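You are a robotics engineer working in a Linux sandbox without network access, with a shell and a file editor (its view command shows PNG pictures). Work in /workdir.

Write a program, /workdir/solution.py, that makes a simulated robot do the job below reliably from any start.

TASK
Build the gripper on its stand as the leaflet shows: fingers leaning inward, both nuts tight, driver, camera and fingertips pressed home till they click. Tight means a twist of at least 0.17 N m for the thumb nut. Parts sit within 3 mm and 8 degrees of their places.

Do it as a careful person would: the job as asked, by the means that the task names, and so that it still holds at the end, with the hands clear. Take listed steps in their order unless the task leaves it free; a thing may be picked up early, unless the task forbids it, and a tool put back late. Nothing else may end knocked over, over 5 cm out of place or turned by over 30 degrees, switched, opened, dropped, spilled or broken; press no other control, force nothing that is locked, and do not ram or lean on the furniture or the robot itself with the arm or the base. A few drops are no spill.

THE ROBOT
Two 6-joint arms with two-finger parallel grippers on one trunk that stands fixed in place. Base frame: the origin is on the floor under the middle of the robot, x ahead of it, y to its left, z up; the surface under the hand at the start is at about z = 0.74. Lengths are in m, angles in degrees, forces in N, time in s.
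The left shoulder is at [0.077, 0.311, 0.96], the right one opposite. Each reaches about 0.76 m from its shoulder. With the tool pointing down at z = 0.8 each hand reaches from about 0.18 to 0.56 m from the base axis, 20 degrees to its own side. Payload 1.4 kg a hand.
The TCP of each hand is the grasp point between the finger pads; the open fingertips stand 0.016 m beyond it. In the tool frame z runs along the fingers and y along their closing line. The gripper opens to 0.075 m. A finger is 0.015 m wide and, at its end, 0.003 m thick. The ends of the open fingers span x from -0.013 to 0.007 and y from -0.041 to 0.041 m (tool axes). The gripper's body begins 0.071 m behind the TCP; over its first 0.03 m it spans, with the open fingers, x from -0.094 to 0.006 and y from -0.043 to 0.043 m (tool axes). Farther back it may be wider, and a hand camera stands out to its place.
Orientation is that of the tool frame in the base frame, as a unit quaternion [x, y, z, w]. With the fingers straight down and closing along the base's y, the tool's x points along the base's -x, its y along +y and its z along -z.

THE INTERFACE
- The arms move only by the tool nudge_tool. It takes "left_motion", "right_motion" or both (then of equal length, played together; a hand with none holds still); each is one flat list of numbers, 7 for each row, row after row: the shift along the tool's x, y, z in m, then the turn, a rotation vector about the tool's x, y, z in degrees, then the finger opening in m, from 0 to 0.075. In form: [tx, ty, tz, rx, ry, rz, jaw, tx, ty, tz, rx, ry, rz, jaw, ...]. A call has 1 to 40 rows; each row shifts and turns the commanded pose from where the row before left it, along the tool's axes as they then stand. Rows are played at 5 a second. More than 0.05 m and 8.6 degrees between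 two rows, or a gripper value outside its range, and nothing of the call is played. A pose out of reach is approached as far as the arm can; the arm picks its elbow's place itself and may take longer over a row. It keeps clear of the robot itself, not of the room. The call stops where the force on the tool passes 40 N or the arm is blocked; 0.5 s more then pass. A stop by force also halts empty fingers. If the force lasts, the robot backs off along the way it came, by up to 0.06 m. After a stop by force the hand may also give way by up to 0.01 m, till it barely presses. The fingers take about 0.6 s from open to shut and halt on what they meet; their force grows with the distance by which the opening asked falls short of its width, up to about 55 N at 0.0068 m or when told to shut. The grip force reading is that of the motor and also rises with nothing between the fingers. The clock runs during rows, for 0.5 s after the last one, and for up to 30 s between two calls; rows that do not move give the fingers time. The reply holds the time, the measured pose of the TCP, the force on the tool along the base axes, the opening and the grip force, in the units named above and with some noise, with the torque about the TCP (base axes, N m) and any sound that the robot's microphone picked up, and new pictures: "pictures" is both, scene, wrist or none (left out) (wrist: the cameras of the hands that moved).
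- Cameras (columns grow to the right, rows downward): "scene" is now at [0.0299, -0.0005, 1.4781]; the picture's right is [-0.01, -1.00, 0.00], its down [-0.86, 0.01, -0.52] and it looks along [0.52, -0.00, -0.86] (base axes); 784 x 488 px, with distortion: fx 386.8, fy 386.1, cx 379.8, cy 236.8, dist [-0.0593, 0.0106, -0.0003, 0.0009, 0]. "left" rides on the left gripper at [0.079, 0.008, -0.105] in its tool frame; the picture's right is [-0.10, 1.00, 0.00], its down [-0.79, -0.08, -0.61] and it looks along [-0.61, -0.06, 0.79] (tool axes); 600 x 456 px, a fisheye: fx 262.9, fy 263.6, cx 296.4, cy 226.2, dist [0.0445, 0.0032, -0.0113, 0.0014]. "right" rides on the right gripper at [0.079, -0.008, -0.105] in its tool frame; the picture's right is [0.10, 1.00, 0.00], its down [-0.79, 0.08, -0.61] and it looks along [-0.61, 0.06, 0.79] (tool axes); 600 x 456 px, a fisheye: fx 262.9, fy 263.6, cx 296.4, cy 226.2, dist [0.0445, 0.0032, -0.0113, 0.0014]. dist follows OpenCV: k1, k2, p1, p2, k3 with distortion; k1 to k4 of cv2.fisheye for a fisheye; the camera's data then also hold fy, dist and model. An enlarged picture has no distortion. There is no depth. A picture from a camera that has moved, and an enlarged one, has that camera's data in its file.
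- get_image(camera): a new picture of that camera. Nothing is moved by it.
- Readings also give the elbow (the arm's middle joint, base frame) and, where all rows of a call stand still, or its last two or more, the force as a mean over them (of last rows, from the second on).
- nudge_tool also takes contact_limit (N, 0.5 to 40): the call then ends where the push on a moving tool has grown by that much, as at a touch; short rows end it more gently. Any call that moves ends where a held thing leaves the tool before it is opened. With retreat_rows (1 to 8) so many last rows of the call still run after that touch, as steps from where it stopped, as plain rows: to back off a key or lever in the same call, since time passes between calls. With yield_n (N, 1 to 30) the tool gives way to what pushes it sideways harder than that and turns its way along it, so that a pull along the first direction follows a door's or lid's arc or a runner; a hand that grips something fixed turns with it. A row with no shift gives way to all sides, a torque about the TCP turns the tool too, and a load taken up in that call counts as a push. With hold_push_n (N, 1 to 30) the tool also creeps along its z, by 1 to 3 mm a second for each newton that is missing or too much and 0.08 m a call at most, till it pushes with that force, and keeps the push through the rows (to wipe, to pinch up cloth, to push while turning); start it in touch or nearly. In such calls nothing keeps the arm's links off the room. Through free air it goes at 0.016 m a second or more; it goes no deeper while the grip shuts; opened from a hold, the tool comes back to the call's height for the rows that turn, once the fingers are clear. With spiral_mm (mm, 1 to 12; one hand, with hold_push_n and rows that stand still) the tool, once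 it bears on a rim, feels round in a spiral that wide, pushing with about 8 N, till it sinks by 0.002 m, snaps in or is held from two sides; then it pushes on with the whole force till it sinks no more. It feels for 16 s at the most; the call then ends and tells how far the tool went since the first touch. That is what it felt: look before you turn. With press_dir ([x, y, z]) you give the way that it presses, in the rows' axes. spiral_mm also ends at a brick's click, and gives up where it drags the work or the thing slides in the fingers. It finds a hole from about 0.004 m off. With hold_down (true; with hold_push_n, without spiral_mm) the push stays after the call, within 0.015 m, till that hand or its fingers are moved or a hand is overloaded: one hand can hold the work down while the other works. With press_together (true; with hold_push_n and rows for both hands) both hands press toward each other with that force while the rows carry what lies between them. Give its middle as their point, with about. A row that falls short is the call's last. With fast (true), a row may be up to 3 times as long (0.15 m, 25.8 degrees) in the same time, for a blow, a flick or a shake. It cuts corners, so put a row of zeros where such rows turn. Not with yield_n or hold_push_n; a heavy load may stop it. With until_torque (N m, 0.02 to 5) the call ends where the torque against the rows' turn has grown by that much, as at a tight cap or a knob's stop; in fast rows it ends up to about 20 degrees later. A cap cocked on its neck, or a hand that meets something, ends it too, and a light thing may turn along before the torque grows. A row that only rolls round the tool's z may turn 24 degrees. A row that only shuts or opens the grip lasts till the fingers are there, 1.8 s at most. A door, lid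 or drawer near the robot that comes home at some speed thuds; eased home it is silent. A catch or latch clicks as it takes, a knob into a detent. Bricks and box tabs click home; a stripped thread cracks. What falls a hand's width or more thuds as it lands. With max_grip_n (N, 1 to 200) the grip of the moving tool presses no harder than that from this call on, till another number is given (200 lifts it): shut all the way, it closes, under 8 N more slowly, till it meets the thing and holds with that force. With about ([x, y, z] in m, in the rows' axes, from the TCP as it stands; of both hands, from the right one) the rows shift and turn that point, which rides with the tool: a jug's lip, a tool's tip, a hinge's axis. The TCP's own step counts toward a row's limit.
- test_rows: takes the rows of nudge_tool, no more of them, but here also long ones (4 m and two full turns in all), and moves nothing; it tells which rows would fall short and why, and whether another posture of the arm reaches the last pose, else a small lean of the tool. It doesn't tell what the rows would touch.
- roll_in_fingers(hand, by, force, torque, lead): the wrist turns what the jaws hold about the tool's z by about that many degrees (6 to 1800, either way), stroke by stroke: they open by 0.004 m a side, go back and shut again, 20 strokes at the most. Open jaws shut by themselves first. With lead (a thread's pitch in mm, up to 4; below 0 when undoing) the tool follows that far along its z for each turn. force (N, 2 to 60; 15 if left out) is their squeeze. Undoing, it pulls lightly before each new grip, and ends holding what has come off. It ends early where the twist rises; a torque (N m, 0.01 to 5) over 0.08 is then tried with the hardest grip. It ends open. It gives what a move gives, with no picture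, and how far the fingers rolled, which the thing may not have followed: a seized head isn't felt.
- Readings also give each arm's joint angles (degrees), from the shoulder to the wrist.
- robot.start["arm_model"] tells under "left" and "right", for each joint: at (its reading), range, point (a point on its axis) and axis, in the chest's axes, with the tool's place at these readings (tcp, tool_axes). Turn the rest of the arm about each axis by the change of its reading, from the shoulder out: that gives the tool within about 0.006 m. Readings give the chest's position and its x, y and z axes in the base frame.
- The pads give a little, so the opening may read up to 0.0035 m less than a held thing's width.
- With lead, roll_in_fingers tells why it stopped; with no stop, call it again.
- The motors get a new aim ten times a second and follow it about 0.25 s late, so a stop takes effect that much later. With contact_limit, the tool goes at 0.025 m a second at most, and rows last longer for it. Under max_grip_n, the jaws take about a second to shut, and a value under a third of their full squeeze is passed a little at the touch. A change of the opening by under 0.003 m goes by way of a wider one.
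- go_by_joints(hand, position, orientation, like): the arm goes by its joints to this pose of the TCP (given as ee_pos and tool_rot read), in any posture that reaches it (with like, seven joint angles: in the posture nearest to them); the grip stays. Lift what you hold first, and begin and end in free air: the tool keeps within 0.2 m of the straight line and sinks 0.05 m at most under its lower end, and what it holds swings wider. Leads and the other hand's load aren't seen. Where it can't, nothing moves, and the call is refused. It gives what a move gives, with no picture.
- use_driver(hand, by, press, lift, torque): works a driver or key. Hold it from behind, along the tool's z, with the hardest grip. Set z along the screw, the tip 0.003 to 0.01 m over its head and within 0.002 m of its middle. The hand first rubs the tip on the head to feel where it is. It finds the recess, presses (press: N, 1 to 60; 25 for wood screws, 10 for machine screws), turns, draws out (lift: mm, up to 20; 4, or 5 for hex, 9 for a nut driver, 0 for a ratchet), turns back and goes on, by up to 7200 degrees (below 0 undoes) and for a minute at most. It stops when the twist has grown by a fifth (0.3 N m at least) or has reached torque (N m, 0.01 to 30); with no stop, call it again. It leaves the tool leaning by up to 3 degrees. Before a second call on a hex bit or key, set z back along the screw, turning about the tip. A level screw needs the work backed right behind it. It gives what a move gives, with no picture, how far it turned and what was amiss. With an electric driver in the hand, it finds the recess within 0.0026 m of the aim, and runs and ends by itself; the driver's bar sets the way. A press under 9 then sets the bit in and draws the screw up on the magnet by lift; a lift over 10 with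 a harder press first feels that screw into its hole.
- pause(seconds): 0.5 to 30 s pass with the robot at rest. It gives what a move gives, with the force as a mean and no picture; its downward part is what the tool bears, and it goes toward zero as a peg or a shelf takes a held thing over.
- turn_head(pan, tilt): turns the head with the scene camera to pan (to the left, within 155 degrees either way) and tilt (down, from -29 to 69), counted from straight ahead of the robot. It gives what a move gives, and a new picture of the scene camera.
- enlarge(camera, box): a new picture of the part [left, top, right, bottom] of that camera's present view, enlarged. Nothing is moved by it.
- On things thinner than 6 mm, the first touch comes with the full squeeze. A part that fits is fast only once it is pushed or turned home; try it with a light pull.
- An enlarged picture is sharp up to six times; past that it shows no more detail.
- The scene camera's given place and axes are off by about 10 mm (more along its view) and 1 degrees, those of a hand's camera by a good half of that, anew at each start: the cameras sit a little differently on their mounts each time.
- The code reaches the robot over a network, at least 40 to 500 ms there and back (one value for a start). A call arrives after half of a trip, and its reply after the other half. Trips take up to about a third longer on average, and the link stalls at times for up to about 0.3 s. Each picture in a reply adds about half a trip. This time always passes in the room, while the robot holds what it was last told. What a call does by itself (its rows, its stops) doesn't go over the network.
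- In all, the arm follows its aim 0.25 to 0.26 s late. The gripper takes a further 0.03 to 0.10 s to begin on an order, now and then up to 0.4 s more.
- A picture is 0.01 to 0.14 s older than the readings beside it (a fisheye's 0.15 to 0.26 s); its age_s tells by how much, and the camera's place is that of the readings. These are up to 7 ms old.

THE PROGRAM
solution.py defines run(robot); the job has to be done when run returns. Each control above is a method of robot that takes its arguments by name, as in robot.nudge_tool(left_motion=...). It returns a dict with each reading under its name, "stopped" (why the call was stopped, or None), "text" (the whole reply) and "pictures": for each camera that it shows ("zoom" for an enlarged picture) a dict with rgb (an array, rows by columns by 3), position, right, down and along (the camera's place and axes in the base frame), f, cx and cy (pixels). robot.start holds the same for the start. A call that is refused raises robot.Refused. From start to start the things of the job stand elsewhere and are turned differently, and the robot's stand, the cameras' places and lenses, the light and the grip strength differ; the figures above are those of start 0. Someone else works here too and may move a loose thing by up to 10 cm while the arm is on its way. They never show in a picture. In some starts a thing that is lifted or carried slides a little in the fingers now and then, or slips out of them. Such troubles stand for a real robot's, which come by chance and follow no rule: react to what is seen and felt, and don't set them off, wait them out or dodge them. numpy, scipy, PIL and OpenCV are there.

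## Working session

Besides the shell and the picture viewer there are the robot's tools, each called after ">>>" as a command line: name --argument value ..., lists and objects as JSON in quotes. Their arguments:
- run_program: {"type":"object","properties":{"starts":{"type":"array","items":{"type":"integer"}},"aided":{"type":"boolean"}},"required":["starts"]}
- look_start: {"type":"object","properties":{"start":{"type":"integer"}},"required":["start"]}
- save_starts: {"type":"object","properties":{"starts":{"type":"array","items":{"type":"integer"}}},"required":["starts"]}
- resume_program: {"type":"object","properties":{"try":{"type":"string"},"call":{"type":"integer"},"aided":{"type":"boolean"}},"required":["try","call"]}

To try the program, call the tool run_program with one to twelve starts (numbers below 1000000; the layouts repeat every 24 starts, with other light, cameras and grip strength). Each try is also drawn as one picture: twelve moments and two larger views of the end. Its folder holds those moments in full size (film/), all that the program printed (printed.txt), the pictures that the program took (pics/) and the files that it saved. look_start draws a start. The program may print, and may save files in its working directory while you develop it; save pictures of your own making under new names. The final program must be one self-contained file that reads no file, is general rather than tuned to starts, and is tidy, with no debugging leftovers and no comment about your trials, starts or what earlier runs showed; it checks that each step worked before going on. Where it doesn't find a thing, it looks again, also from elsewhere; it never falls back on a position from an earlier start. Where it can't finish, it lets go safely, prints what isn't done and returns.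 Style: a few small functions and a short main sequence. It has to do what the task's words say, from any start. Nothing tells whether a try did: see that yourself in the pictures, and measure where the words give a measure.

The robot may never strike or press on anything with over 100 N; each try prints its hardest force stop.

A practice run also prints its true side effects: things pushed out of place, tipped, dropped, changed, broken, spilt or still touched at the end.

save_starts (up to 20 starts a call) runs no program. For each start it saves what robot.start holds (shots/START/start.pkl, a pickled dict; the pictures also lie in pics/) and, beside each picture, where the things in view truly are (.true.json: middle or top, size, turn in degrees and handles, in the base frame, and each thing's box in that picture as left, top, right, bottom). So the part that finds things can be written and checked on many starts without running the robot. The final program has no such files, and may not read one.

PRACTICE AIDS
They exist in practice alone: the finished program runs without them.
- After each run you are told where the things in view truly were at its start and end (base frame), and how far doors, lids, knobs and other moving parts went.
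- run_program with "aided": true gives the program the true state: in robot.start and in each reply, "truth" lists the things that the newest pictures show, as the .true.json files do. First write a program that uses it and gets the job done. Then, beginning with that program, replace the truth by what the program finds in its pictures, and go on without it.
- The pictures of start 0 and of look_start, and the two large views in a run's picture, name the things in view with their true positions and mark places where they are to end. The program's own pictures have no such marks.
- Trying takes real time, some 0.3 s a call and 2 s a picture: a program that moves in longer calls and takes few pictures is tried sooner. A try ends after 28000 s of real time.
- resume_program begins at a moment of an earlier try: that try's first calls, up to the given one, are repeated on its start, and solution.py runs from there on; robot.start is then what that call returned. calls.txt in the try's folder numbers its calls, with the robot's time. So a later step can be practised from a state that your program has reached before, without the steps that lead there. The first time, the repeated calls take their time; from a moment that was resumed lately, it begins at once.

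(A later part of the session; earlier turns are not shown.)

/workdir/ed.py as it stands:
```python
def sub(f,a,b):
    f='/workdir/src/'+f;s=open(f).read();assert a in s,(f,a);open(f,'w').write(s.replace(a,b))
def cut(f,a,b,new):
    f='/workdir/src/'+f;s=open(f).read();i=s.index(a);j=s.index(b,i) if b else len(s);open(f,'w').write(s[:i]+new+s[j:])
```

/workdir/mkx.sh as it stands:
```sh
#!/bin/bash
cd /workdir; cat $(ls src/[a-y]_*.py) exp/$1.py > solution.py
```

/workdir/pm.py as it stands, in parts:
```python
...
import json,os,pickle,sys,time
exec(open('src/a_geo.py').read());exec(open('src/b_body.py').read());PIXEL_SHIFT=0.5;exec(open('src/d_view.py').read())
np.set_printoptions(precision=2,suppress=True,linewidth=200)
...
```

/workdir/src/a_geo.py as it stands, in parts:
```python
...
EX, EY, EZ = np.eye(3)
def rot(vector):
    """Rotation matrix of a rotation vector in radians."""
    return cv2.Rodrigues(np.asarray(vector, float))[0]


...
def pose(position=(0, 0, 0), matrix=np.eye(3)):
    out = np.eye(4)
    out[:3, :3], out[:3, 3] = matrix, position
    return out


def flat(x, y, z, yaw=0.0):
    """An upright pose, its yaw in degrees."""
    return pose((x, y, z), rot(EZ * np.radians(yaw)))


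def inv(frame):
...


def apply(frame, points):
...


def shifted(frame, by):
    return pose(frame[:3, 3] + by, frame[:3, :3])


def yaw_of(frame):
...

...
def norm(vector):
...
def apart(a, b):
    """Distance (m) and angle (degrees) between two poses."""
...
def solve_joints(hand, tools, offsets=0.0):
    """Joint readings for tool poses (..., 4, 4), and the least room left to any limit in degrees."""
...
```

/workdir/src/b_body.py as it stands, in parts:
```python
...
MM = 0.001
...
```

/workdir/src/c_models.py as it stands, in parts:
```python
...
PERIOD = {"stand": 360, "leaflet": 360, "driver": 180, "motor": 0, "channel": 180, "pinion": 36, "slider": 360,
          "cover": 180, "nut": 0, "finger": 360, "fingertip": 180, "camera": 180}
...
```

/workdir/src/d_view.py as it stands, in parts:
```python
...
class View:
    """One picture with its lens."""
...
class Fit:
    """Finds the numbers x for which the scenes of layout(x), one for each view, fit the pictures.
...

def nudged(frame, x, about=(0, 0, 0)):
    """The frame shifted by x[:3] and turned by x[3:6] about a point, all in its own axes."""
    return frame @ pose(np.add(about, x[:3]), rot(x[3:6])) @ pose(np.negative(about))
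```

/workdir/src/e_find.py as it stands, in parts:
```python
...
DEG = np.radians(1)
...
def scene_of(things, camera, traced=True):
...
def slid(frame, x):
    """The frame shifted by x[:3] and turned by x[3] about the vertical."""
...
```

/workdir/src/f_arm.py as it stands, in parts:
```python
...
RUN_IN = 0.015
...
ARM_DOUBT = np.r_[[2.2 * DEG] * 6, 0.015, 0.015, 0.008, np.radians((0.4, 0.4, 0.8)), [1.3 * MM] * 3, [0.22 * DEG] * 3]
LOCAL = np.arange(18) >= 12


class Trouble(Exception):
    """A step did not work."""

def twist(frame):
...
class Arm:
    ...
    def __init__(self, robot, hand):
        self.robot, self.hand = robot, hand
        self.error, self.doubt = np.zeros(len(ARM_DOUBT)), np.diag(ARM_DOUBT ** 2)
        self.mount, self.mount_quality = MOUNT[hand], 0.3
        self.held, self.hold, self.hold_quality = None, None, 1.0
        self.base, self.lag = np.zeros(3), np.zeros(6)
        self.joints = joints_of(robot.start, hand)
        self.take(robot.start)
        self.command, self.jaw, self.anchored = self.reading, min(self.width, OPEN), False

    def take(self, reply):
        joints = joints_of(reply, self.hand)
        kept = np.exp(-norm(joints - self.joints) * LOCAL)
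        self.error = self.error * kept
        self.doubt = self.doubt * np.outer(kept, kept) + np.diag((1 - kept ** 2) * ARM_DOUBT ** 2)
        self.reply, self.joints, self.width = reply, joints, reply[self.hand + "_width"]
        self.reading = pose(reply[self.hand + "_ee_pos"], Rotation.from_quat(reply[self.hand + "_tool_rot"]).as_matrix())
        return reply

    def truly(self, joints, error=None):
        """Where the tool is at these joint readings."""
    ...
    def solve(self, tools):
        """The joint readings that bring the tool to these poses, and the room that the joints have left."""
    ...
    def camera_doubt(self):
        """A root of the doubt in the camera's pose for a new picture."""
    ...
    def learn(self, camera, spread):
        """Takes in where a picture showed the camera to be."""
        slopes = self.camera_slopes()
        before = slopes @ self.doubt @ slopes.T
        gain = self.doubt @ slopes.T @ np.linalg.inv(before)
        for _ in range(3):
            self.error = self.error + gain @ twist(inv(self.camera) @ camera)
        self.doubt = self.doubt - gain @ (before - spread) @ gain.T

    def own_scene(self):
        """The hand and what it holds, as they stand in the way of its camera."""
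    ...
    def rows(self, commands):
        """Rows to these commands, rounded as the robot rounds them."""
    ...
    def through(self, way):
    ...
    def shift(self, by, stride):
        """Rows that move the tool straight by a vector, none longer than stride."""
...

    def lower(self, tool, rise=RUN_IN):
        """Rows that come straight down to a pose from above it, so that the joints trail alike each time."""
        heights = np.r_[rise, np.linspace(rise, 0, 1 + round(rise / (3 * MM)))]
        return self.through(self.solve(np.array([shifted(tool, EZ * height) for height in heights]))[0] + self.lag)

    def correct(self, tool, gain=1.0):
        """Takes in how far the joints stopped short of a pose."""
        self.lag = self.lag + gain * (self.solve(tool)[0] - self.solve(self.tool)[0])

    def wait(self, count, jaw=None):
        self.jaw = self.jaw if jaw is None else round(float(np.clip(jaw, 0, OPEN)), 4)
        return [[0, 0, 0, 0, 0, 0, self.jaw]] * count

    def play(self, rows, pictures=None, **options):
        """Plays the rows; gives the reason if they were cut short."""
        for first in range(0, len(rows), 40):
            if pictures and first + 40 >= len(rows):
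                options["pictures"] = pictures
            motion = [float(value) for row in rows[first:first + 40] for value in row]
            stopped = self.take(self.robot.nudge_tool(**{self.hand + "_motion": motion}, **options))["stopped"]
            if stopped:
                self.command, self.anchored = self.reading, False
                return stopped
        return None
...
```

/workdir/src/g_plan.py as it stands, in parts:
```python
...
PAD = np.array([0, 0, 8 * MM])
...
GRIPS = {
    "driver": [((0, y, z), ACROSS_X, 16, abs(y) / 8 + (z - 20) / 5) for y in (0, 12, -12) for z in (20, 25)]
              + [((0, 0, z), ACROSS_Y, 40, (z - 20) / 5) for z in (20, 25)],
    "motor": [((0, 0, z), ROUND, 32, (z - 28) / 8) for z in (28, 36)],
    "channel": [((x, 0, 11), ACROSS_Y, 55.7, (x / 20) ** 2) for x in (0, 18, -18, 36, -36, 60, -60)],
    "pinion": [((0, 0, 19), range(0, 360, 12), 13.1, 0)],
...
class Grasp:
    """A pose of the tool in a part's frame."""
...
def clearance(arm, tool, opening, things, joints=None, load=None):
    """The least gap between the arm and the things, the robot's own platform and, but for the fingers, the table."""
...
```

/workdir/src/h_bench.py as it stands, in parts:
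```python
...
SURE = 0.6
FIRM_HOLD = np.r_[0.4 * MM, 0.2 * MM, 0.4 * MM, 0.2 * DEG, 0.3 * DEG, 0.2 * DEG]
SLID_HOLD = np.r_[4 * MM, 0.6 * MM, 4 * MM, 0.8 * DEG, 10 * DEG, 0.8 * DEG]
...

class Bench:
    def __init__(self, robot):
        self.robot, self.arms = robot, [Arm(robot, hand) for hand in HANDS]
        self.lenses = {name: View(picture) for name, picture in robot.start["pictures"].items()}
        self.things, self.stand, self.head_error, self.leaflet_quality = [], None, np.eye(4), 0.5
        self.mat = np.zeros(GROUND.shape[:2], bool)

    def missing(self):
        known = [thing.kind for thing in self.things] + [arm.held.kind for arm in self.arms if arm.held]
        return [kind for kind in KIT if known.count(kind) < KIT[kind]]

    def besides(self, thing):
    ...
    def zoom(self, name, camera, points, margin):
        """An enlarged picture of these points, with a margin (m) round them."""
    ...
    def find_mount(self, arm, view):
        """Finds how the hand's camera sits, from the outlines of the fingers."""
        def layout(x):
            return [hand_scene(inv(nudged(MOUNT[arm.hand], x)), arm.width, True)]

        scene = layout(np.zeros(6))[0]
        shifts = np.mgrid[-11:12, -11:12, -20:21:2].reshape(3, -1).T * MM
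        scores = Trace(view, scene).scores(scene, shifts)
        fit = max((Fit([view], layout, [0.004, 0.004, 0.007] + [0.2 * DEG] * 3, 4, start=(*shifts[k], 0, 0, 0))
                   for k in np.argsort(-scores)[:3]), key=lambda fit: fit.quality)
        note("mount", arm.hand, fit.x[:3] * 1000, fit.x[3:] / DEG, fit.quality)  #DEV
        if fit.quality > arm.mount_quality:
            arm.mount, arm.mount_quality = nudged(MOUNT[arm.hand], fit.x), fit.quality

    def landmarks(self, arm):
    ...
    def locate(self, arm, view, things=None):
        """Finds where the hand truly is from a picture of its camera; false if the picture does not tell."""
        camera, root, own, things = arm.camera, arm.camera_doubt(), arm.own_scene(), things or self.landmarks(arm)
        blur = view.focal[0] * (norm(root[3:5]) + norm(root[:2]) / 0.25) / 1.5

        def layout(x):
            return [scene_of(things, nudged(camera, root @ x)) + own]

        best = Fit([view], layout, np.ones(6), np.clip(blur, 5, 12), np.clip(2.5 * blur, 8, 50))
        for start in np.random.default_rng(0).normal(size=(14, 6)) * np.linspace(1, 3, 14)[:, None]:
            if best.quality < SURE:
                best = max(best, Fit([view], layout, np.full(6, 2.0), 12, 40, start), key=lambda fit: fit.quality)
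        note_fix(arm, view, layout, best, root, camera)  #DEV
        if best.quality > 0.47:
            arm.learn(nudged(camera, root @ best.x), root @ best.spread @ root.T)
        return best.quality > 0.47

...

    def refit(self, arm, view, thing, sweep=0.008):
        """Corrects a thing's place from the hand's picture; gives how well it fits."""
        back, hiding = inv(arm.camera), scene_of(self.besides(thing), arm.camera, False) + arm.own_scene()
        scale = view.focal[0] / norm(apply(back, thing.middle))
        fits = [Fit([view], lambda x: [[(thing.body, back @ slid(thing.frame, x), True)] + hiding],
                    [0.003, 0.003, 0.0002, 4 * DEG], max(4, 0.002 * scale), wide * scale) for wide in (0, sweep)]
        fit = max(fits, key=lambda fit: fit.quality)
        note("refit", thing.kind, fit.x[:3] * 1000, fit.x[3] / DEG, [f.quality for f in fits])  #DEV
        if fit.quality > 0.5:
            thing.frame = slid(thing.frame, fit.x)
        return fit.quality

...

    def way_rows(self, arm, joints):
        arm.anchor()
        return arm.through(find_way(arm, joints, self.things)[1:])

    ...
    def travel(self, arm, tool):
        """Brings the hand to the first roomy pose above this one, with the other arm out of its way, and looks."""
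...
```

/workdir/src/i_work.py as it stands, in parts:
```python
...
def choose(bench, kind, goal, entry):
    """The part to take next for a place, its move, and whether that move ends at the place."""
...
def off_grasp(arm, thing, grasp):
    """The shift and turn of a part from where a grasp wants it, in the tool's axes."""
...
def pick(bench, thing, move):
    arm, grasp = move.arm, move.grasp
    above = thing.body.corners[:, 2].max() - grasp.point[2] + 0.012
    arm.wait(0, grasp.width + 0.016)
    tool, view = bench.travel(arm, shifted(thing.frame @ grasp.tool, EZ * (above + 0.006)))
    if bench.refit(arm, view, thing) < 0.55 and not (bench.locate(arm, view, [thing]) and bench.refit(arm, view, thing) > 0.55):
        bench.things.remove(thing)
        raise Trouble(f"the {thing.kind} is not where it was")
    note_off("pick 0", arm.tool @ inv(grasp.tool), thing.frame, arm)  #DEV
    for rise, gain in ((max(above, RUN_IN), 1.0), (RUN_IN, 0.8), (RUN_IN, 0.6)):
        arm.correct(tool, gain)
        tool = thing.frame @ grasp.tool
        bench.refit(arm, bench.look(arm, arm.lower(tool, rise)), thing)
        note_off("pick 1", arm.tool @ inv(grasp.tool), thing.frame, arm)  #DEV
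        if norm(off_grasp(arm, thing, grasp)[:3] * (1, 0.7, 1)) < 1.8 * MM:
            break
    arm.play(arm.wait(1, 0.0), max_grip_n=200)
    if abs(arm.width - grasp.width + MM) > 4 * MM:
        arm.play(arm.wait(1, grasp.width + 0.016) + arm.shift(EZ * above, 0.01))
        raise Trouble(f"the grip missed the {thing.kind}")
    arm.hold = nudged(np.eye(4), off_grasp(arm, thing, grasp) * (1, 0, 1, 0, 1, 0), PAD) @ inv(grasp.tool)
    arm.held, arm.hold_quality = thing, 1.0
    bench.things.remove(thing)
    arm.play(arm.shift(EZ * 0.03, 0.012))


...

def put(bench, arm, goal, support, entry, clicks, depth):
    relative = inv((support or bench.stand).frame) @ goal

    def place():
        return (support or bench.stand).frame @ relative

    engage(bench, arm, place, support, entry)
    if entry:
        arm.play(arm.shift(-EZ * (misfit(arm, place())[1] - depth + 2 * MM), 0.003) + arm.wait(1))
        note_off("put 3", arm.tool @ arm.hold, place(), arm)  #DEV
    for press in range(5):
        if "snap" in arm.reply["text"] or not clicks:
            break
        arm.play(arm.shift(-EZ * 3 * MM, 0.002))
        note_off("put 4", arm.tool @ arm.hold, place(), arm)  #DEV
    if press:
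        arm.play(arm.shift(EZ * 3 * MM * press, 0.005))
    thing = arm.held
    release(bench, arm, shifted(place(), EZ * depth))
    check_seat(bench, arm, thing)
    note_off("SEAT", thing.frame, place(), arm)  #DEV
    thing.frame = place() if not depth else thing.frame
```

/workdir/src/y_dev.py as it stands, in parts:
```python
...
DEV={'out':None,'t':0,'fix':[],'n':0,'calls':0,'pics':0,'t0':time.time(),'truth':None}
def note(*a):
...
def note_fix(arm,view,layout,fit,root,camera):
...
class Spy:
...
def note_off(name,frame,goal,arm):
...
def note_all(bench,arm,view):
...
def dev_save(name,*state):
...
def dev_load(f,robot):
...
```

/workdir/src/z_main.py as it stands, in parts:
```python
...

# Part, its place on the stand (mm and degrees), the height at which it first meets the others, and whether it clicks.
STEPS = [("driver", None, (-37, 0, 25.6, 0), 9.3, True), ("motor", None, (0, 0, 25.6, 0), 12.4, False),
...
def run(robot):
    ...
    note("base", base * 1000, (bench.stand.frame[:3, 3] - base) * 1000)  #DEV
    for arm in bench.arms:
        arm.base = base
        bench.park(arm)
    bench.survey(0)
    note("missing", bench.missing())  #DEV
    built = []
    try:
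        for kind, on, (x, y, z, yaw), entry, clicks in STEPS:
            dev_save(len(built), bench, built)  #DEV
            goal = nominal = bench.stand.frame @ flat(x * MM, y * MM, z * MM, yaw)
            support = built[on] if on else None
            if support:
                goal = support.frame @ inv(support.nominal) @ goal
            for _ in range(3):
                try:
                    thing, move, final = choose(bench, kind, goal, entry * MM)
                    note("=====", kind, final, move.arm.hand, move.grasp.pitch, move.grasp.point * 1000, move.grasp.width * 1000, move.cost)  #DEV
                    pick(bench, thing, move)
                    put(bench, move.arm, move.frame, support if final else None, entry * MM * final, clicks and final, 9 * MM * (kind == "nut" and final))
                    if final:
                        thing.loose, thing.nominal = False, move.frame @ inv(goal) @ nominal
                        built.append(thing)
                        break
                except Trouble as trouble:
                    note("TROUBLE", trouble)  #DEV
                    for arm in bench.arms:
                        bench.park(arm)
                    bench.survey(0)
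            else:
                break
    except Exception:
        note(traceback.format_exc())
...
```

```bash
cd /workdir && cat > /tmp/e.py <<'E'
exec(open('/workdir/ed.py').read())
sub('f_arm.py','LOCAL = np.arange(18) >= 12\n','''LOCAL = np.arange(18) >= 12
# Turns that take up the play of the joints that gravity leaves slack, and the joints' stiffness in N m per radian.
PLAY = np.radians((0.7, 0, 0, 0, -1.8, 1.6))
STIFFNESS = np.array([400, 400, 400, 26, 26, 26])
''')
cut('f_arm.py','    def lower','    def correct','''    def lower(self, tool, rise=RUN_IN):
        """Rows that rise and come down to a pose, always from one side, so that the joints trail alike each time."""
        heights = np.r_[rise, rise, np.linspace(rise, 0, 1 + round(rise / (3 * MM)))]
        aside = np.r_[0, np.minimum(heights[1:] / RUN_IN, 1)]
        joints = self.solve(np.array([shifted(tool, EZ * height) for height in heights]))[0]
        return self.through(joints + self.lag - np.outer(aside, PLAY))

    def glide(self, tool, force=0.0):
        """Rows that go slowly on to a pose and press down there with a force."""
        start, end = solve_joints(self.hand, self.command)[0], self.solve(tool)[0]
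        levers = [apply(self.truly(end - step) - self.truly(end), PAD)[2] * 1e4 for step in np.eye(6) * 1e-4]
        end = end + self.lag + force * np.divide(levers, STIFFNESS)
        distance, angle = apart(self.truly(start), self.truly(end))
        return self.through(np.linspace(start, end, 2 + int(max(distance / (2.5 * MM), angle / 1.5)))[1:])

    def wiggle(self, size):
        """Rows that shake the tool to and fro in four directions, turning it a little."""
        middle, bearing = self.command, self.joints[0]
        ends = [(side * rot(EZ * bearing) @ (x, 1.5 * y, 0), side * turn)
                for x, y, turn in ((0, 1, 0), (1, 0, 0), (0.7, 0.7, 1), (0.7, -0.7, 1)) for side in (1, 0, -1, 0)]
        return self.rows([slid(middle, (*(size * by), turn * DEG)) for by, turn in ends])

''')
cut('d_view.py','def nudged',None,'''def nudged(frame, x, about=(0, 0, 0)):
    """The frame shifted by x[:3] and turned by x[3:6] about a point, all in its own axes."""
    return frame @ pose(np.add(about, x[:3]), rot(x[3:6])) @ pose(np.negative(about))


def fit_part(view, body, place, hiding, doubt, sweep=0.0, start=None):
    """Fits one body, whose pose in the camera is place(x), looking up to sweep (mm) aside.

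    One more number takes up errors in the body's size, which would else be taken for distance."""
    middle = apply(place(np.zeros(len(doubt))), body.middle)
    scale = view.focal[0] * MM / norm(middle)
    return Fit([view], lambda x: [[(body, shifted(place(x), middle * x[-1]), True)] + hiding],
               [*doubt, 0.15 * MM / body.radius], max(4, (0.8 + sweep / 12) * scale), sweep * scale, start and (*start, 0))


def best_of(fits):
    return max(fits, key=lambda fit: fit.quality)
''')
cut('h_bench.py','    def refit','    def way_rows','''    def hiding(self, arm, things):
        """All but these things, as they stand in the way of the hand's camera."""
        return scene_of([thing for thing in self.things if thing not in things], arm.camera, False) + arm.own_scene()

    def refit(self, arm, view, thing):
        """Corrects the place of a thing on the mat from the hand's picture; gives how well it fits."""
        back, hiding = inv(arm.camera), self.hiding(arm, [thing])
        fit = best_of(fit_part(view, thing.body, lambda x: back @ slid(thing.frame, x), hiding, ON_MAT, sweep)
                      for sweep in (0, 8))
        note("refit", thing.kind, fit.x[:3] * 1000, fit.x[3] / DEG, fit.x[4] * 100, fit.quality)  #DEV
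        if fit.quality > 0.5:
            thing.frame = slid(thing.frame, fit.x)
        return fit.quality

    def find_hold(self, arm, view):
        """Finds how the held part sits between the fingers; the search is wider if it seems to have slid."""
        back, hiding = inv(arm.mount), self.hiding(arm, [])[:-1]

        def fitted(doubt, sweep=0, tilt=0):
            return fit_part(view, arm.held.body, lambda x: nudged(back, x, PAD) @ arm.hold, hiding, doubt, sweep,
                            (0, 0, 0, 0, tilt * DEG, 0))

        best = fitted(FIRM_HOLD)
        note("  held firm", best.quality, best.x[:3] * 1000, best.x[3:6] / DEG, best.x[6] * 100)  #DEV
        if best.quality < min(0.85, arm.hold_quality - 0.04):
            best = best_of([best, fitted(FIRM_HOLD, 3)])
            for tilt in (0, 2.5, -2.5, 6, -6, 11, -11, 19, -19):
                if best.quality < 0.8:
                    fit = fitted(SLID_HOLD, 9, tilt)
                    best = fit if fit.quality > best.quality + 0.05 else best
            note("  held wide", best.quality, best.x[:3] * 1000, best.x[3:6] / DEG, best.x[6] * 100)  #DEV
        arm.hold_quality = best.quality if best.quality > 0.5 else 1.0
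        if best.quality > 0.45:
            arm.hold = nudged(np.eye(4), best.x, PAD) @ arm.hold

    def close_look(self, arm, points, margin, things):
        """An enlarged picture from the hand, whose place is corrected by these things in it."""
        camera, root, view = arm.camera, arm.camera_doubt(), self.zoom(arm.hand, arm.camera, points, margin)
        hiding, scale = self.hiding(arm, things), view.focal[0] * MM / 0.16

        def layout(x):
            return [scene_of(things, nudged(camera, root @ x)) + hiding]

        fit = best_of(Fit([view], layout, np.ones(6), reach * scale, sweep * scale) for reach, sweep in ((1.5, 0), (1, 4)))
        note_fix(arm, view, layout, fit, root, camera)  #DEV
        if fit.quality > 0.45:
            arm.learn(nudged(camera, root @ fit.x), root @ fit.spread @ root.T)
        return view

    def find_seat(self, arm, view, thing, doubt):
        """Corrects the pose of a part on the stand from a close look; gives how well it fits."""
        back, hiding = inv(arm.camera), self.hiding(arm, [thing])
        fit = best_of(fit_part(view, thing.body, lambda x: back @ nudged(thing.frame, x), hiding, doubt, sweep)
                      for sweep in (0, 5))
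        note("  seat", thing.kind, fit.quality, fit.x[:3] * 1000, fit.x[3:6] / DEG, fit.x[6] * 100)  #DEV
        if fit.quality > 0.5:
            thing.frame = nudged(thing.frame, fit.x)
        return fit.quality

    def inspect(self, arm, seat):
        """A close look at the held part, at its seat and at the part that is to bear it."""
        body, bearer = arm.held.body, None if seat.base is self.stand else seat.base
        points = np.vstack([apply(frame, body.corners) for frame in (seat.frame, arm.tool @ arm.hold)])
        view = self.close_look(arm, points, max(0.012, 0.06 - body.radius),
                               [thing for thing in self.landmarks(arm) if thing is not bearer])
        self.find_hold(arm, view)
        if bearer:
            self.find_seat(arm, view, bearer, PLAY_IN_SEAT)
        note_all(self, arm, view)  #DEV

''')
cut('h_bench.py','FIRM_HOLD =','\n\nclass Bench','''
# How far off a part may be: on the mat, in a firm grip, after sliding in the grip, and in its seat.
ON_MAT = np.r_[3 * MM, 3 * MM, 0.01 * MM, 4 * DEG]
FIRM_HOLD = np.r_[0.3 * MM, 0.2 * MM, 0.3 * MM, 0.2 * DEG, 0.3 * DEG, 0.2 * DEG]
SLID_HOLD = np.r_[3 * MM, 0.6 * MM, 3 * MM, 0.8 * DEG, 10 * DEG, 0.8 * DEG]
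PLAY_IN_SEAT = np.r_[0.6 * MM, 0.3 * MM, 0.05 * MM, 0.5 * DEG, 0.5 * DEG, 0.5 * DEG]
''')
sub('h_bench.py','''        fit = max((Fit([view], layout, [0.004, 0.004, 0.007] + [0.2 * DEG] * 3, 4, start=(*shifts[k], 0, 0, 0))
                   for k in np.argsort(-scores)[:3]), key=lambda fit: fit.quality)''','''        fit = best_of(Fit([view], layout, [0.004, 0.004, 0.007] + [0.2 * DEG] * 3, 4, start=(*shifts[k], 0, 0, 0))
                      for k in np.argsort(-scores)[:3])''')
sub('h_bench.py','max(best, Fit([view], layout, np.full(6, 2.0), 12, 40, start), key=lambda fit: fit.quality)','best_of([best, Fit([view], layout, np.full(6, 2.0), 12, 40, start)])')
cut('i_work.py','    arm.play(arm.wait(1, 0.0), max_grip_n=200)',None,'''    arm.play(arm.wait(1, 0.0), "wrist", max_grip_n=200)
    if abs(arm.width - grasp.width + MM) > 4 * MM:
        arm.play(arm.wait(1, grasp.width + 0.016) + arm.shift(EZ * above, 0.01))
        raise Trouble(f"the grip missed the {thing.kind}")
    view, squared = View(arm.reply["pictures"][arm.hand]), off_grasp(arm, thing, grasp) * (1, 0, 1, 0, 1, 0)
    moved = twist(pose(-thing.frame[:3, 3]) @ nudged(arm.tool, squared, PAD) @ inv(thing.frame @ grasp.tool) @ pose(thing.frame[:3, 3]))
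    thing.frame = slid(thing.frame, (*moved[:2], 0, moved[5]))
    bench.locate(arm, view, [other for other in bench.landmarks(arm) if other is not thing])
    bench.refit(arm, view, thing)
    note("  hold", off_grasp(arm, thing, grasp) * np.r_[[1000] * 3, [1 / DEG] * 3])  #DEV
    arm.hold = nudged(np.eye(4), off_grasp(arm, thing, grasp) * (1, 1, 1, 0, 1, 0), PAD) @ inv(grasp.tool)
    arm.held, arm.hold_quality = thing, 1.0
    bench.things.remove(thing)
    arm.play(arm.shift(EZ * 0.03, 0.012))


def release(bench, arm, frame):
    thing, arm.held = arm.held, None
    spare = next(spare for spare in (0.014, 0.01, 0.007, 0.005)
                 if spare < 0.006 or clearance(arm, arm.tool, arm.width + spare, bench.things) > 2 * MM)
    thing.frame = frame
    bench.things.append(thing)
    top = apply(frame, thing.body.corners)[:, 2].max()
    arm.play(arm.wait(1, arm.width + spare) + arm.shift(EZ * (top - arm.tool[2, 3] + 0.028), 0.006) + arm.wait(2))


def check_seat(bench, arm, thing):
    """Looks closely at a part that was just let go; gives how well it fits in the pose found."""
    view = bench.close_look(arm, apply(thing.frame, thing.body.corners), max(0.012, 0.06 - thing.body.radius),
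                            [other for other in bench.landmarks(arm) if other is not thing])
    quality = bench.find_seat(arm, view, thing, PLAY_IN_SEAT + (0, 0, MM, 0, 0, 0))
    note_all(bench, arm, view)  #DEV
    return quality


class Seat:
    """Where a part belongs. It meets the rim at the height entry, and slides in freely down to the height rest."""

    def __init__(self, base, relative, entry=0.0, rest=0.0):
        self.base, self.relative, self.entry, self.rest = base, relative, entry, rest

    @property
    def frame(self):
        return self.base.frame @ self.relative

    def tool(self, arm, height):
        return shifted(self.frame, self.frame[:3, 2] * height) @ inv(arm.hold)

    def height(self, arm):
        """How high the held part is above the seat, at its highest corner."""
        corners = arm.held.body.corners
        return (apply(inv(self.frame) @ arm.tool @ arm.hold, corners) - corners)[:, 2].max()

    def aside(self, arm):
        off = twist(inv(self.frame) @ arm.tool @ arm.hold)
        turn = off[3:] * (0.4, 0.4, 0.8 * bool(PERIOD[arm.held.kind]))
        return np.hypot(norm(off[:2]), norm(turn) * arm.held.body.radius)


def hover(bench, arm, seat):
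    """Brings the held part just above the rim of its seat."""
    for attempt in range(6):
        aim = seat.tool(arm, seat.entry + 3 * MM)
        arm.play(arm.lower(aim) + arm.wait(1))
        bench.inspect(arm, seat)
        arm.correct(aim, 0.9 if attempt == 0 else 0.65)
        note_off("put 1", arm.tool @ arm.hold, seat.frame, arm)  #DEV
        if seat.aside(arm) < (0.9 + 0.1 * attempt) * MM:
            return


def sink(bench, arm, seat):
    """Lowers the held part into its seat step by step, shaking it where it catches; false if it stays caught."""
    aim = seat.entry - 3.5 * MM
    for _ in range(12):
        arm.play(arm.glide(seat.tool(arm, aim)) + arm.wait(1))
        wanted = max(aim + 2.5 * MM, seat.rest + 1.5 * MM)
        if seat.height(arm) > wanted or aim > seat.entry - 4 * MM or aim < seat.rest:
            bench.inspect(arm, seat)
        note_off("put 2", arm.tool @ arm.hold, seat.frame, arm)  #DEV
        for size in (2 * MM, 3 * MM):
            if seat.height(arm) > wanted:
                aim = seat.height(arm) - 3.5 * MM
                wanted = max(aim + 2.2 * MM, seat.rest + 1.5 * MM)
                arm.play(arm.glide(seat.tool(arm, aim)) + arm.wiggle(size) + arm.wait(1))
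                bench.inspect(arm, seat)
                note_off("put 3", arm.tool @ arm.hold, seat.frame, arm)  #DEV
        height = seat.height(arm)
        if height > wanted or height < seat.rest + 1.5 * MM:
            break
        aim = max(height - (10 * MM if height < seat.entry - 2 * MM else 5 * MM), seat.rest - 1.5 * MM)
    return seat.height(arm) < seat.rest + 1.5 * MM


def press(arm, seat):
    """Presses the held part home, harder and harder; true once it has clicked."""
    for force in (6, 13, 20, 27):
        arm.play(arm.glide(seat.tool(arm, 0.0), force) + arm.wait(1))
        note_off("put 4", arm.tool @ arm.hold, seat.frame, arm)  #DEV
        if arm.clicked:
            break
    arm.play(arm.glide(seat.tool(arm, 0.0 if arm.clicked else seat.rest)))
    return arm.clicked


def put(bench, arm, seat, clicks):
    thing, arm.clicked = arm.held, False
    aim, _ = bench.travel(arm, seat.tool(arm, seat.entry + 0.012))
    bench.inspect(arm, seat)
    note_off("put 0", arm.tool @ arm.hold, seat.frame, arm)  #DEV
    arm.correct(aim)
    for _ in range(4):
        if not seat.entry:
            arm.play(arm.lower(seat.tool(arm, -MM)))
            break
        hover(bench, arm, seat)
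        if sink(bench, arm, seat):
            break
        arm.play(arm.glide(seat.tool(arm, seat.entry + 3 * MM)))
    else:
        raise RuntimeError("not in")
    if clicks and not arm.clicked:
        press(arm, seat)
    release(bench, arm, shifted(seat.frame, EZ * seat.rest * (not arm.clicked)))
    check_seat(bench, arm, thing)
    note_off("SEAT", thing.frame, seat.frame, arm)  #DEV
    if thing.kind not in ("motor", "slider", "finger", "fingertip"):
        thing.frame = shifted(seat.frame, EZ * seat.rest * (not arm.clicked))


# ---------------------------------------------------------------- turning the nuts

def nut_arc(bench, nut, seat):
    """The arm and the longest clockwise run of grasps round a nut that are in reach and clear of the other parts."""
    best = (0.0, None, None)
    for arm in bench.arms:
        for pitch in (10, 18, 25, 32, 39):
            grasps = [Grasp(GRIPS["nut"][0][0], yaw, pitch, 23.7, 0) for yaw in range(720, 0, -8)]
            tools = np.array([seat.frame @ grasp.tool for grasp in grasps])
            joints, room = arm.solve(tools)
            free = np.tile([spare > 6 and clearance(arm, tool, 0.036, bench.besides(nut)) > 4.5 * MM
                            for tool, spare in zip(tools[:45], room)], 2)
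            first = 0
            for last in range(90):
                if not free[last] or not free[last - 1] or abs(joints[last] - joints[last - 1]).max() > 30 * DEG:
                    first = last
                worth = (last - first) * (1 - pitch / 60) * min(room[first:last + 1].mean() / 12, 1)
                best = max(best, (worth, arm, grasps[first:last + 1]), key=lambda item: item[0])
    if best[0] < 2:
        raise Trouble("no hand can turn the nut")
    return best[1:]
''')
sub('f_arm.py',"        self.reply, self.joints, self.width =","        self.clicked |= \"snap\" in reply[\"text\"]\n        self.reply, self.joints, self.width =")
sub('f_arm.py',"self.held, self.hold, self.hold_quality = None, None, 1.0","self.held, self.hold, self.hold_quality, self.clicked = None, None, 1.0, False")
cut('z_main.py','# Part, its place','def run','''# Each part, the step whose part bears it (else the stand), its place on that (mm and degrees), and the heights (mm)
# at which it meets the rim and at which it has to be pressed or turned to go on.
STEPS = [("driver", None, (-37, 0, 25.6, 0), 9.3, 4.2), ("motor", None, (0, 0, 25.6, 0), 12.4, 0),
         ("channel", None, (0, 0, 70.1, 0), 35.8, 0), ("pinion", 1, (0, 0, 49.6, 0), 14.4, 0),
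         ("slider", None, (35.1, 0, 75.2, 0), 10.5, 0), ("slider", None, (-35.1, 0, 75.2, 180), 10.5, 0),
         ("cover", None, (0, 0, 85.7, 0), 20.2, 0),
         ("nut", None, (66, 0, 93.6, 0), 12.3, 6.4), ("nut", None, (-66, 0, 93.6, 0), 12.3, 6.4),
         ("finger", 4, (0, 0, 21, 0), 14, 0), ("finger", 5, (0, 0, 21, 0), 14, 0),
         ("fingertip", 9, (-12, 0, 54.2, 0), 13.3, 4.2), ("fingertip", 10, (-12, 0, 54.2, 0), 13.3, 4.2),
         ("camera", None, (0, -46, 44, 0), 8.9, 4.2)]


''')
cut('z_main.py','        for kind, on,','            for _ in range(3)','''        for kind, on, (x, y, z, yaw), entry, rest in STEPS:
            dev_save(len(built), bench, built)  #DEV
            seat = Seat(built[on] if on else bench.stand, flat(x * MM, y * MM, z * MM, yaw), entry * MM, rest * MM)
''')
cut('z_main.py','                    thing, move, final','                    note("==','                    thing, move, final = choose(bench, kind, seat.frame, seat.entry)\n')
cut('z_main.py','                    put(bench','                except Trouble','''                    if not final:
                        put(bench, move.arm, Seat(bench.stand, inv(bench.stand.frame) @ move.frame), False)
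                    else:
                        put(bench, move.arm, Seat(seat.base, inv(seat.base.frame) @ move.frame, seat.entry, seat.rest), rest and kind != "nut")
                        thing.loose, thing.frame = False, thing.frame @ flat(0, 0, 0, round(yaw_of(inv(move.frame) @ seat.frame) / 3) * 3 * (kind == "motor"))
                        built.append(thing)
                        break
''')
E
python /tmp/e.py; ./mk.sh; ls runs/019_start7/*.pkl | tr '\n' ' '; cat > exp/e10.py <<'E'

def run(robot):
    robot=Spy(robot);bench,built=dev_load('/workdir/runs/019_start7/ck_8_178.pkl',robot)
    for a in bench.arms: a.clicked=False
    nut=built[7];seat=Seat(bench.stand,flat(.066,0,.0936,0));h=6.4*MM;nut.frame=shifted(seat.frame,EZ*h)
    arm,G=nut_arc(bench,nut,seat);note('arc',arm.hand,G[0].pitch,len(G)*8-8,yaw_of(seat.frame@G[0].tool@pose(matrix=rot(EY*np.pi))))
    T=lambda g:shifted(seat.frame,EZ*h)@g.tool
    arm.wait(0,.036)
    aim,_=bench.travel(arm,shifted(T(G[0]),EZ*.015));arm.correct(aim);arm.play(arm.lower(T(G[0])));check_seat(bench,arm,nut)
    arm.lag=np.zeros(6)
    def tr():
        t=min((t for t in DEV['truth'] if 'nut' in t['name']),key=lambda t:norm(t['centre']-seat.frame[:3,3]));return t['yaw'],t['foot_top_z'][0],t['tilt']
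    for k in range(24):
        arm.play(arm.wait(1,0.0),max_grip_n=10);t0=arm.reply[arm.hand+'_wrist_torque'][2];w=arm.width
        st=arm.play(arm.through([arm.solve(T(g))[0] for g in G[1:]]));r=arm.reply
        arm.play(arm.wait(1,.036)+arm.through([arm.solve(T(g))[0] for g in G[-2::-1]])+arm.wait(1))
        nut.frame=shifted(seat.frame,EZ*h);check_seat(bench,arm,nut);h=max((nut.frame-seat.frame)[2,3],0)
        note('RES',k,w*1000,r[arm.hand+'_gripper_force'],t0,np.array(r[arm.hand+'_wrist_torque']),np.array(r[arm.hand+'_ft_force']),'h',(nut.frame-seat.frame)[:3,3]*1000,tr(),'off',off_grasp(arm,nut,G[0])[:3]*1000)
E
./mkx.sh e10
```

```text
1589 solution.py
runs/019_start7/ck_0_21.pkl runs/019_start7/ck_10_216.pkl runs/019_start7/ck_11_232.pkl runs/019_start7/ck_12_263.pkl runs/019_start7/ck_13_288.pkl runs/019_start7/ck_1_36.pkl runs/019_start7/ck_2_53.pkl runs/019_start7/ck_3_74.pkl runs/019_start7/ck_4_92.pkl runs/019_start7/ck_5_113.pkl runs/019_start7/ck_6_139.pkl runs/019_start7/ck_7_156.pkl runs/019_start7/ck_8_178.pkl runs/019_start7/ck_9_198.pkl runs/019_start7/fix.pkl 
```

>>> resume_program --try "019_start7" --call 178 --aided true

```text
start 7: the program ran to its end; ended at 649 s after 100 calls; force stops 0; side effects: none; picture: runs/021_start7/film.png
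truly, at the start (base frame, m): gear motor middle [0.553, -0.027, 0.772], turned -155.0 degrees; guide channel middle [0.283, 0.405, 0.748], turned -65.0 degrees; pinion middle [0.584, 0.165, 0.751], turned 81.0 degrees; slotted cover middle [0.378, -0.437, 0.744], turned -50.0 degrees; toothed slider middle [0.253, 0.031, 0.757], turned 73.0 degrees; gripper finger middle [0.282, -0.217, 0.774], turned 76.0 degrees; toothed slider middle [0.417, 0.349, 0.757], turned -159.0 degrees; gripper finger middle [0.334, -0.256, 0.774], turned 144.0 degrees; motor driver middle [0.321, 0.155, 0.756], turned -131.0 degrees; thumb nut middle [0.322, 0.023, 0.747], turned -102.0 degrees; rubber fingertip middle [0.236, -0.097, 0.753], turned 76.0 degrees; thumb nut middle [0.415, 0.09, 0.747], turned -67.0 degrees; rubber fingertip middle [0.298, -0.076, 0.753], turned 180.0 degrees; palm camera middle [0.39, 0.142, 0.754], turned -144.0 degrees
truly, at the end (base frame, m): gear motor middle [0.435, -0.05, 0.798], turned 128.0 degrees; guide channel middle [0.435, -0.05, 0.818], turned 90.0 degrees; pinion middle [0.435, -0.05, 0.826], turned 53.0 degrees; slotted cover middle [0.435, -0.05, 0.83], turned 90.0 degrees; toothed slider middle [0.435, -0.066, 0.833], turned -91.0 degrees; gripper finger middle [0.282, -0.217, 0.774], turned 76.0 degrees; toothed slider middle [0.435, -0.033, 0.833], turned 90.0 degrees; gripper finger middle [0.334, -0.256, 0.774], turned 144.0 degrees; motor driver middle [0.435, -0.013, 0.783], turned 90.0 degrees; thumb nut middle [0.435, -0.116, 0.842], turned -51.0 degrees; rubber fingertip middle [0.236, -0.097, 0.753], turned 76.0 degrees; thumb nut middle [0.415, 0.09, 0.747], turned -67.0 degrees; rubber fingertip middle [0.298, -0.076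, 0.753], turned 180.0 degrees; palm camera middle [0.39, 0.142, 0.754], turned -144.0 degrees; leaflet middle [0.715, -0.179, 0.873], turned -85.0 degrees
```

```bash
cd /workdir && grep -h "RES\|arc\|>>" runs/021*/out.txt | cut -c1-200; tail -5 runs/021*/printed.txt | cut -c1-200
```

```text
[178 0s] arc right 18 72 126.14
[186 442s] RES 0 23.50 12.10 0.05 [-0.04 -0.02 0.06] [ 7. 3.1 -2.4] h [0.21 0.38 5.9 ] (112.0, 0.84, 0) off [0.32 1.07 1.71]
[190 451s] RES 1 23.00 8.70 -0.06 [-0.05 0.05 0.08] [5.5 2.2 3.8] h [0.17 0.36 5.72] (41.0, 0.84, 0) off [-0.32 0.91 1.69]
[194 460s] RES 2 23.00 11.70 -0.07 [-0.01 0. 0.08] [5.5 1.9 2.4] h [0.2 0.44 5.51] (-21.0, 0.839, 0) off [-0.27 1. 1.99]
[198 468s] RES 3 23.20 13.50 -0.06 [0.01 0.08 0.08] [5.3 1.5 4.7] h [0.19 0.35 5.33] (-91.0, 0.839, 0) off [-0.14 0.34 0.65]
[202 477s] RES 4 23.00 12.50 -0.08 [-0.01 0.06 0.09] [5.8 3. 3.9] h [0.2 0.42 5.12] (-162.0, 0.839, 0) off [-1.33 0.66 2.11]
[206 486s] RES 5 22.80 13.80 -0.08 [-0.02 0.02 0.12] [6.3 2.5 2.8] h [0.19 0.3 4.95] (128.0, 0.839, 0) off [-0.7 1.34 1.63]
[210 495s] RES 6 23.20 12.70 -0.04 [-0.05 0.02 0.09] [5.8 2.6 1.3] h [0.21 0.41 4.73] (59.0, 0.839, 0) off [-0.38 0.35 1.84]
[214 504s] RES 7 23.00 11.00 0.01 [0.02 0.02 0.06] [4.6 1.9 4.1] h [0.19 0.39 4.56] (-13.0, 0.839, 0) off [-0.48 0.21 1.4 ]
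[218 513s] RES 8 22.80 10.30 -0.14 [ 0. -0.01 0.09] [5.1 1.8 2.5] h [0.19 0.34 4.38] (-82.0, 0.838, 0) off [-0.51 0.67 1.91]
[222 522s] RES 9 23.20 12.00 -0.04 [ 0.02 -0.01 0.07] [5.9 2.1 2.8] h [0.19 0.39 4.17] (-151.0, 0.838, 0) off [-0.19 0.3 1.3 ]
[226 532s] RES 10 23.00 14.60 -0.04 [-0.03 -0.02 0.07] [7. 2.6 3.3] h [0.2 0.36 3.97] (137.0, 0.838, 0) off [-0.96 1.13 1.69]
[230 540s] RES 11 23.00 11.30 -0.05 [ 0. -0.05 0.1 ] [4.6 2.1 0.6] h [0.2 0.32 3.77] (69.0, 0.838, 0) off [-0.71 0.67 1.98]
[234 550s] RES 12 23.20 12.30 -0.06 [0. 0.06 0.08] [5.4 1.1 4.7] h [0.2 0.34 3.58] (-1.0, 0.838, 0) off [-1.13 -0.13 1.06]
[238 558s] RES 13 23.20 11.80 -0.07 [0.01 0.02 0.08] [5. 2. 3.] h [0.21 0.45 3.34] (-72.0, 0.837, 0) off [-0.31 0.47 2.33]
[242 567s] RES 14 22.80 10.00 0.00 [0.01 0.01 0.07] [4.5 1.8 4.2] h [0.18 0.32 3.2 ] (-141.0, 0.837, 0) off [-0.2 0.22 1.63]
[246 576s] RES 15 23.20 13.50 -0.05 [0.06 0.03 0.09] [6.8 1.4 1.8] h [0.19 0.34 3.03] (150.0, 0.837, 0) off [-0.91 0.43 0.62]
[250 585s] RES 16 23.00 12.70 -0.06 [0.03 0.01 0.1 ] [4.4 1.9 2.3] h [0.18 0.24 2.86] (79.0, 0.837, 0) off [-0.41 0.14 1.97]
[254 595s] RES 17 22.80 12.10 -0.04 [-0.01 0.04 0.11] [4.5 0.8 4.4] h [0.22 0.35 2.61] (9.0, 0.837, 0) off [-0.93 0.39 2.58]
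[258 604s] RES 18 23.20 12.00 -0.05 [0.01 0.07 0.09] [5.3 1.8 4. ] h [0.19 0.37 2.41] (-60.0, 0.836, 0) off [-0.3 0.37 1.38]
[262 613s] RES 19 23.20 11.70 -0.05 [0. 0.07 0.09] [5.9 1. 3.9] h [0.19 0.34 2.22] (-131.0, 0.836, 0) off [-1.49 0.01 1.57]
[266 622s] RES 20 22.80 9.80 -0.03 [ 0. -0.02 0.1 ] [3.9 1.8 2.3] h [0.19 0.33 2.01] (159.0, 0.836, 0) off [-1.05 0.14 1.76]
[270 631s] RES 21 23.20 12.40 -0.05 [0.06 0.05 0.09] [5.5 1.5 3.3] h [0.2 0.36 1.81] (90.0, 0.836, 0) off [-0.78 0.66 1.68]
[274 640s] RES 22 23.20 12.20 -0.06 [-0.03 0.02 0.09] [6.1 2.2 1. ] h [0.21 0.31 1.63] (19.0, 0.836, 0) off [-0.64 0.85 1.31]
[278 649s] RES 23 22.80 10.30 -0.06 [-0.04 0.05 0.11] [5.3 3.2 2.5] h [0.17 0.3 1.46] (-51.0, 0.835, 0) off [-0.82 0.43 0.85]
```

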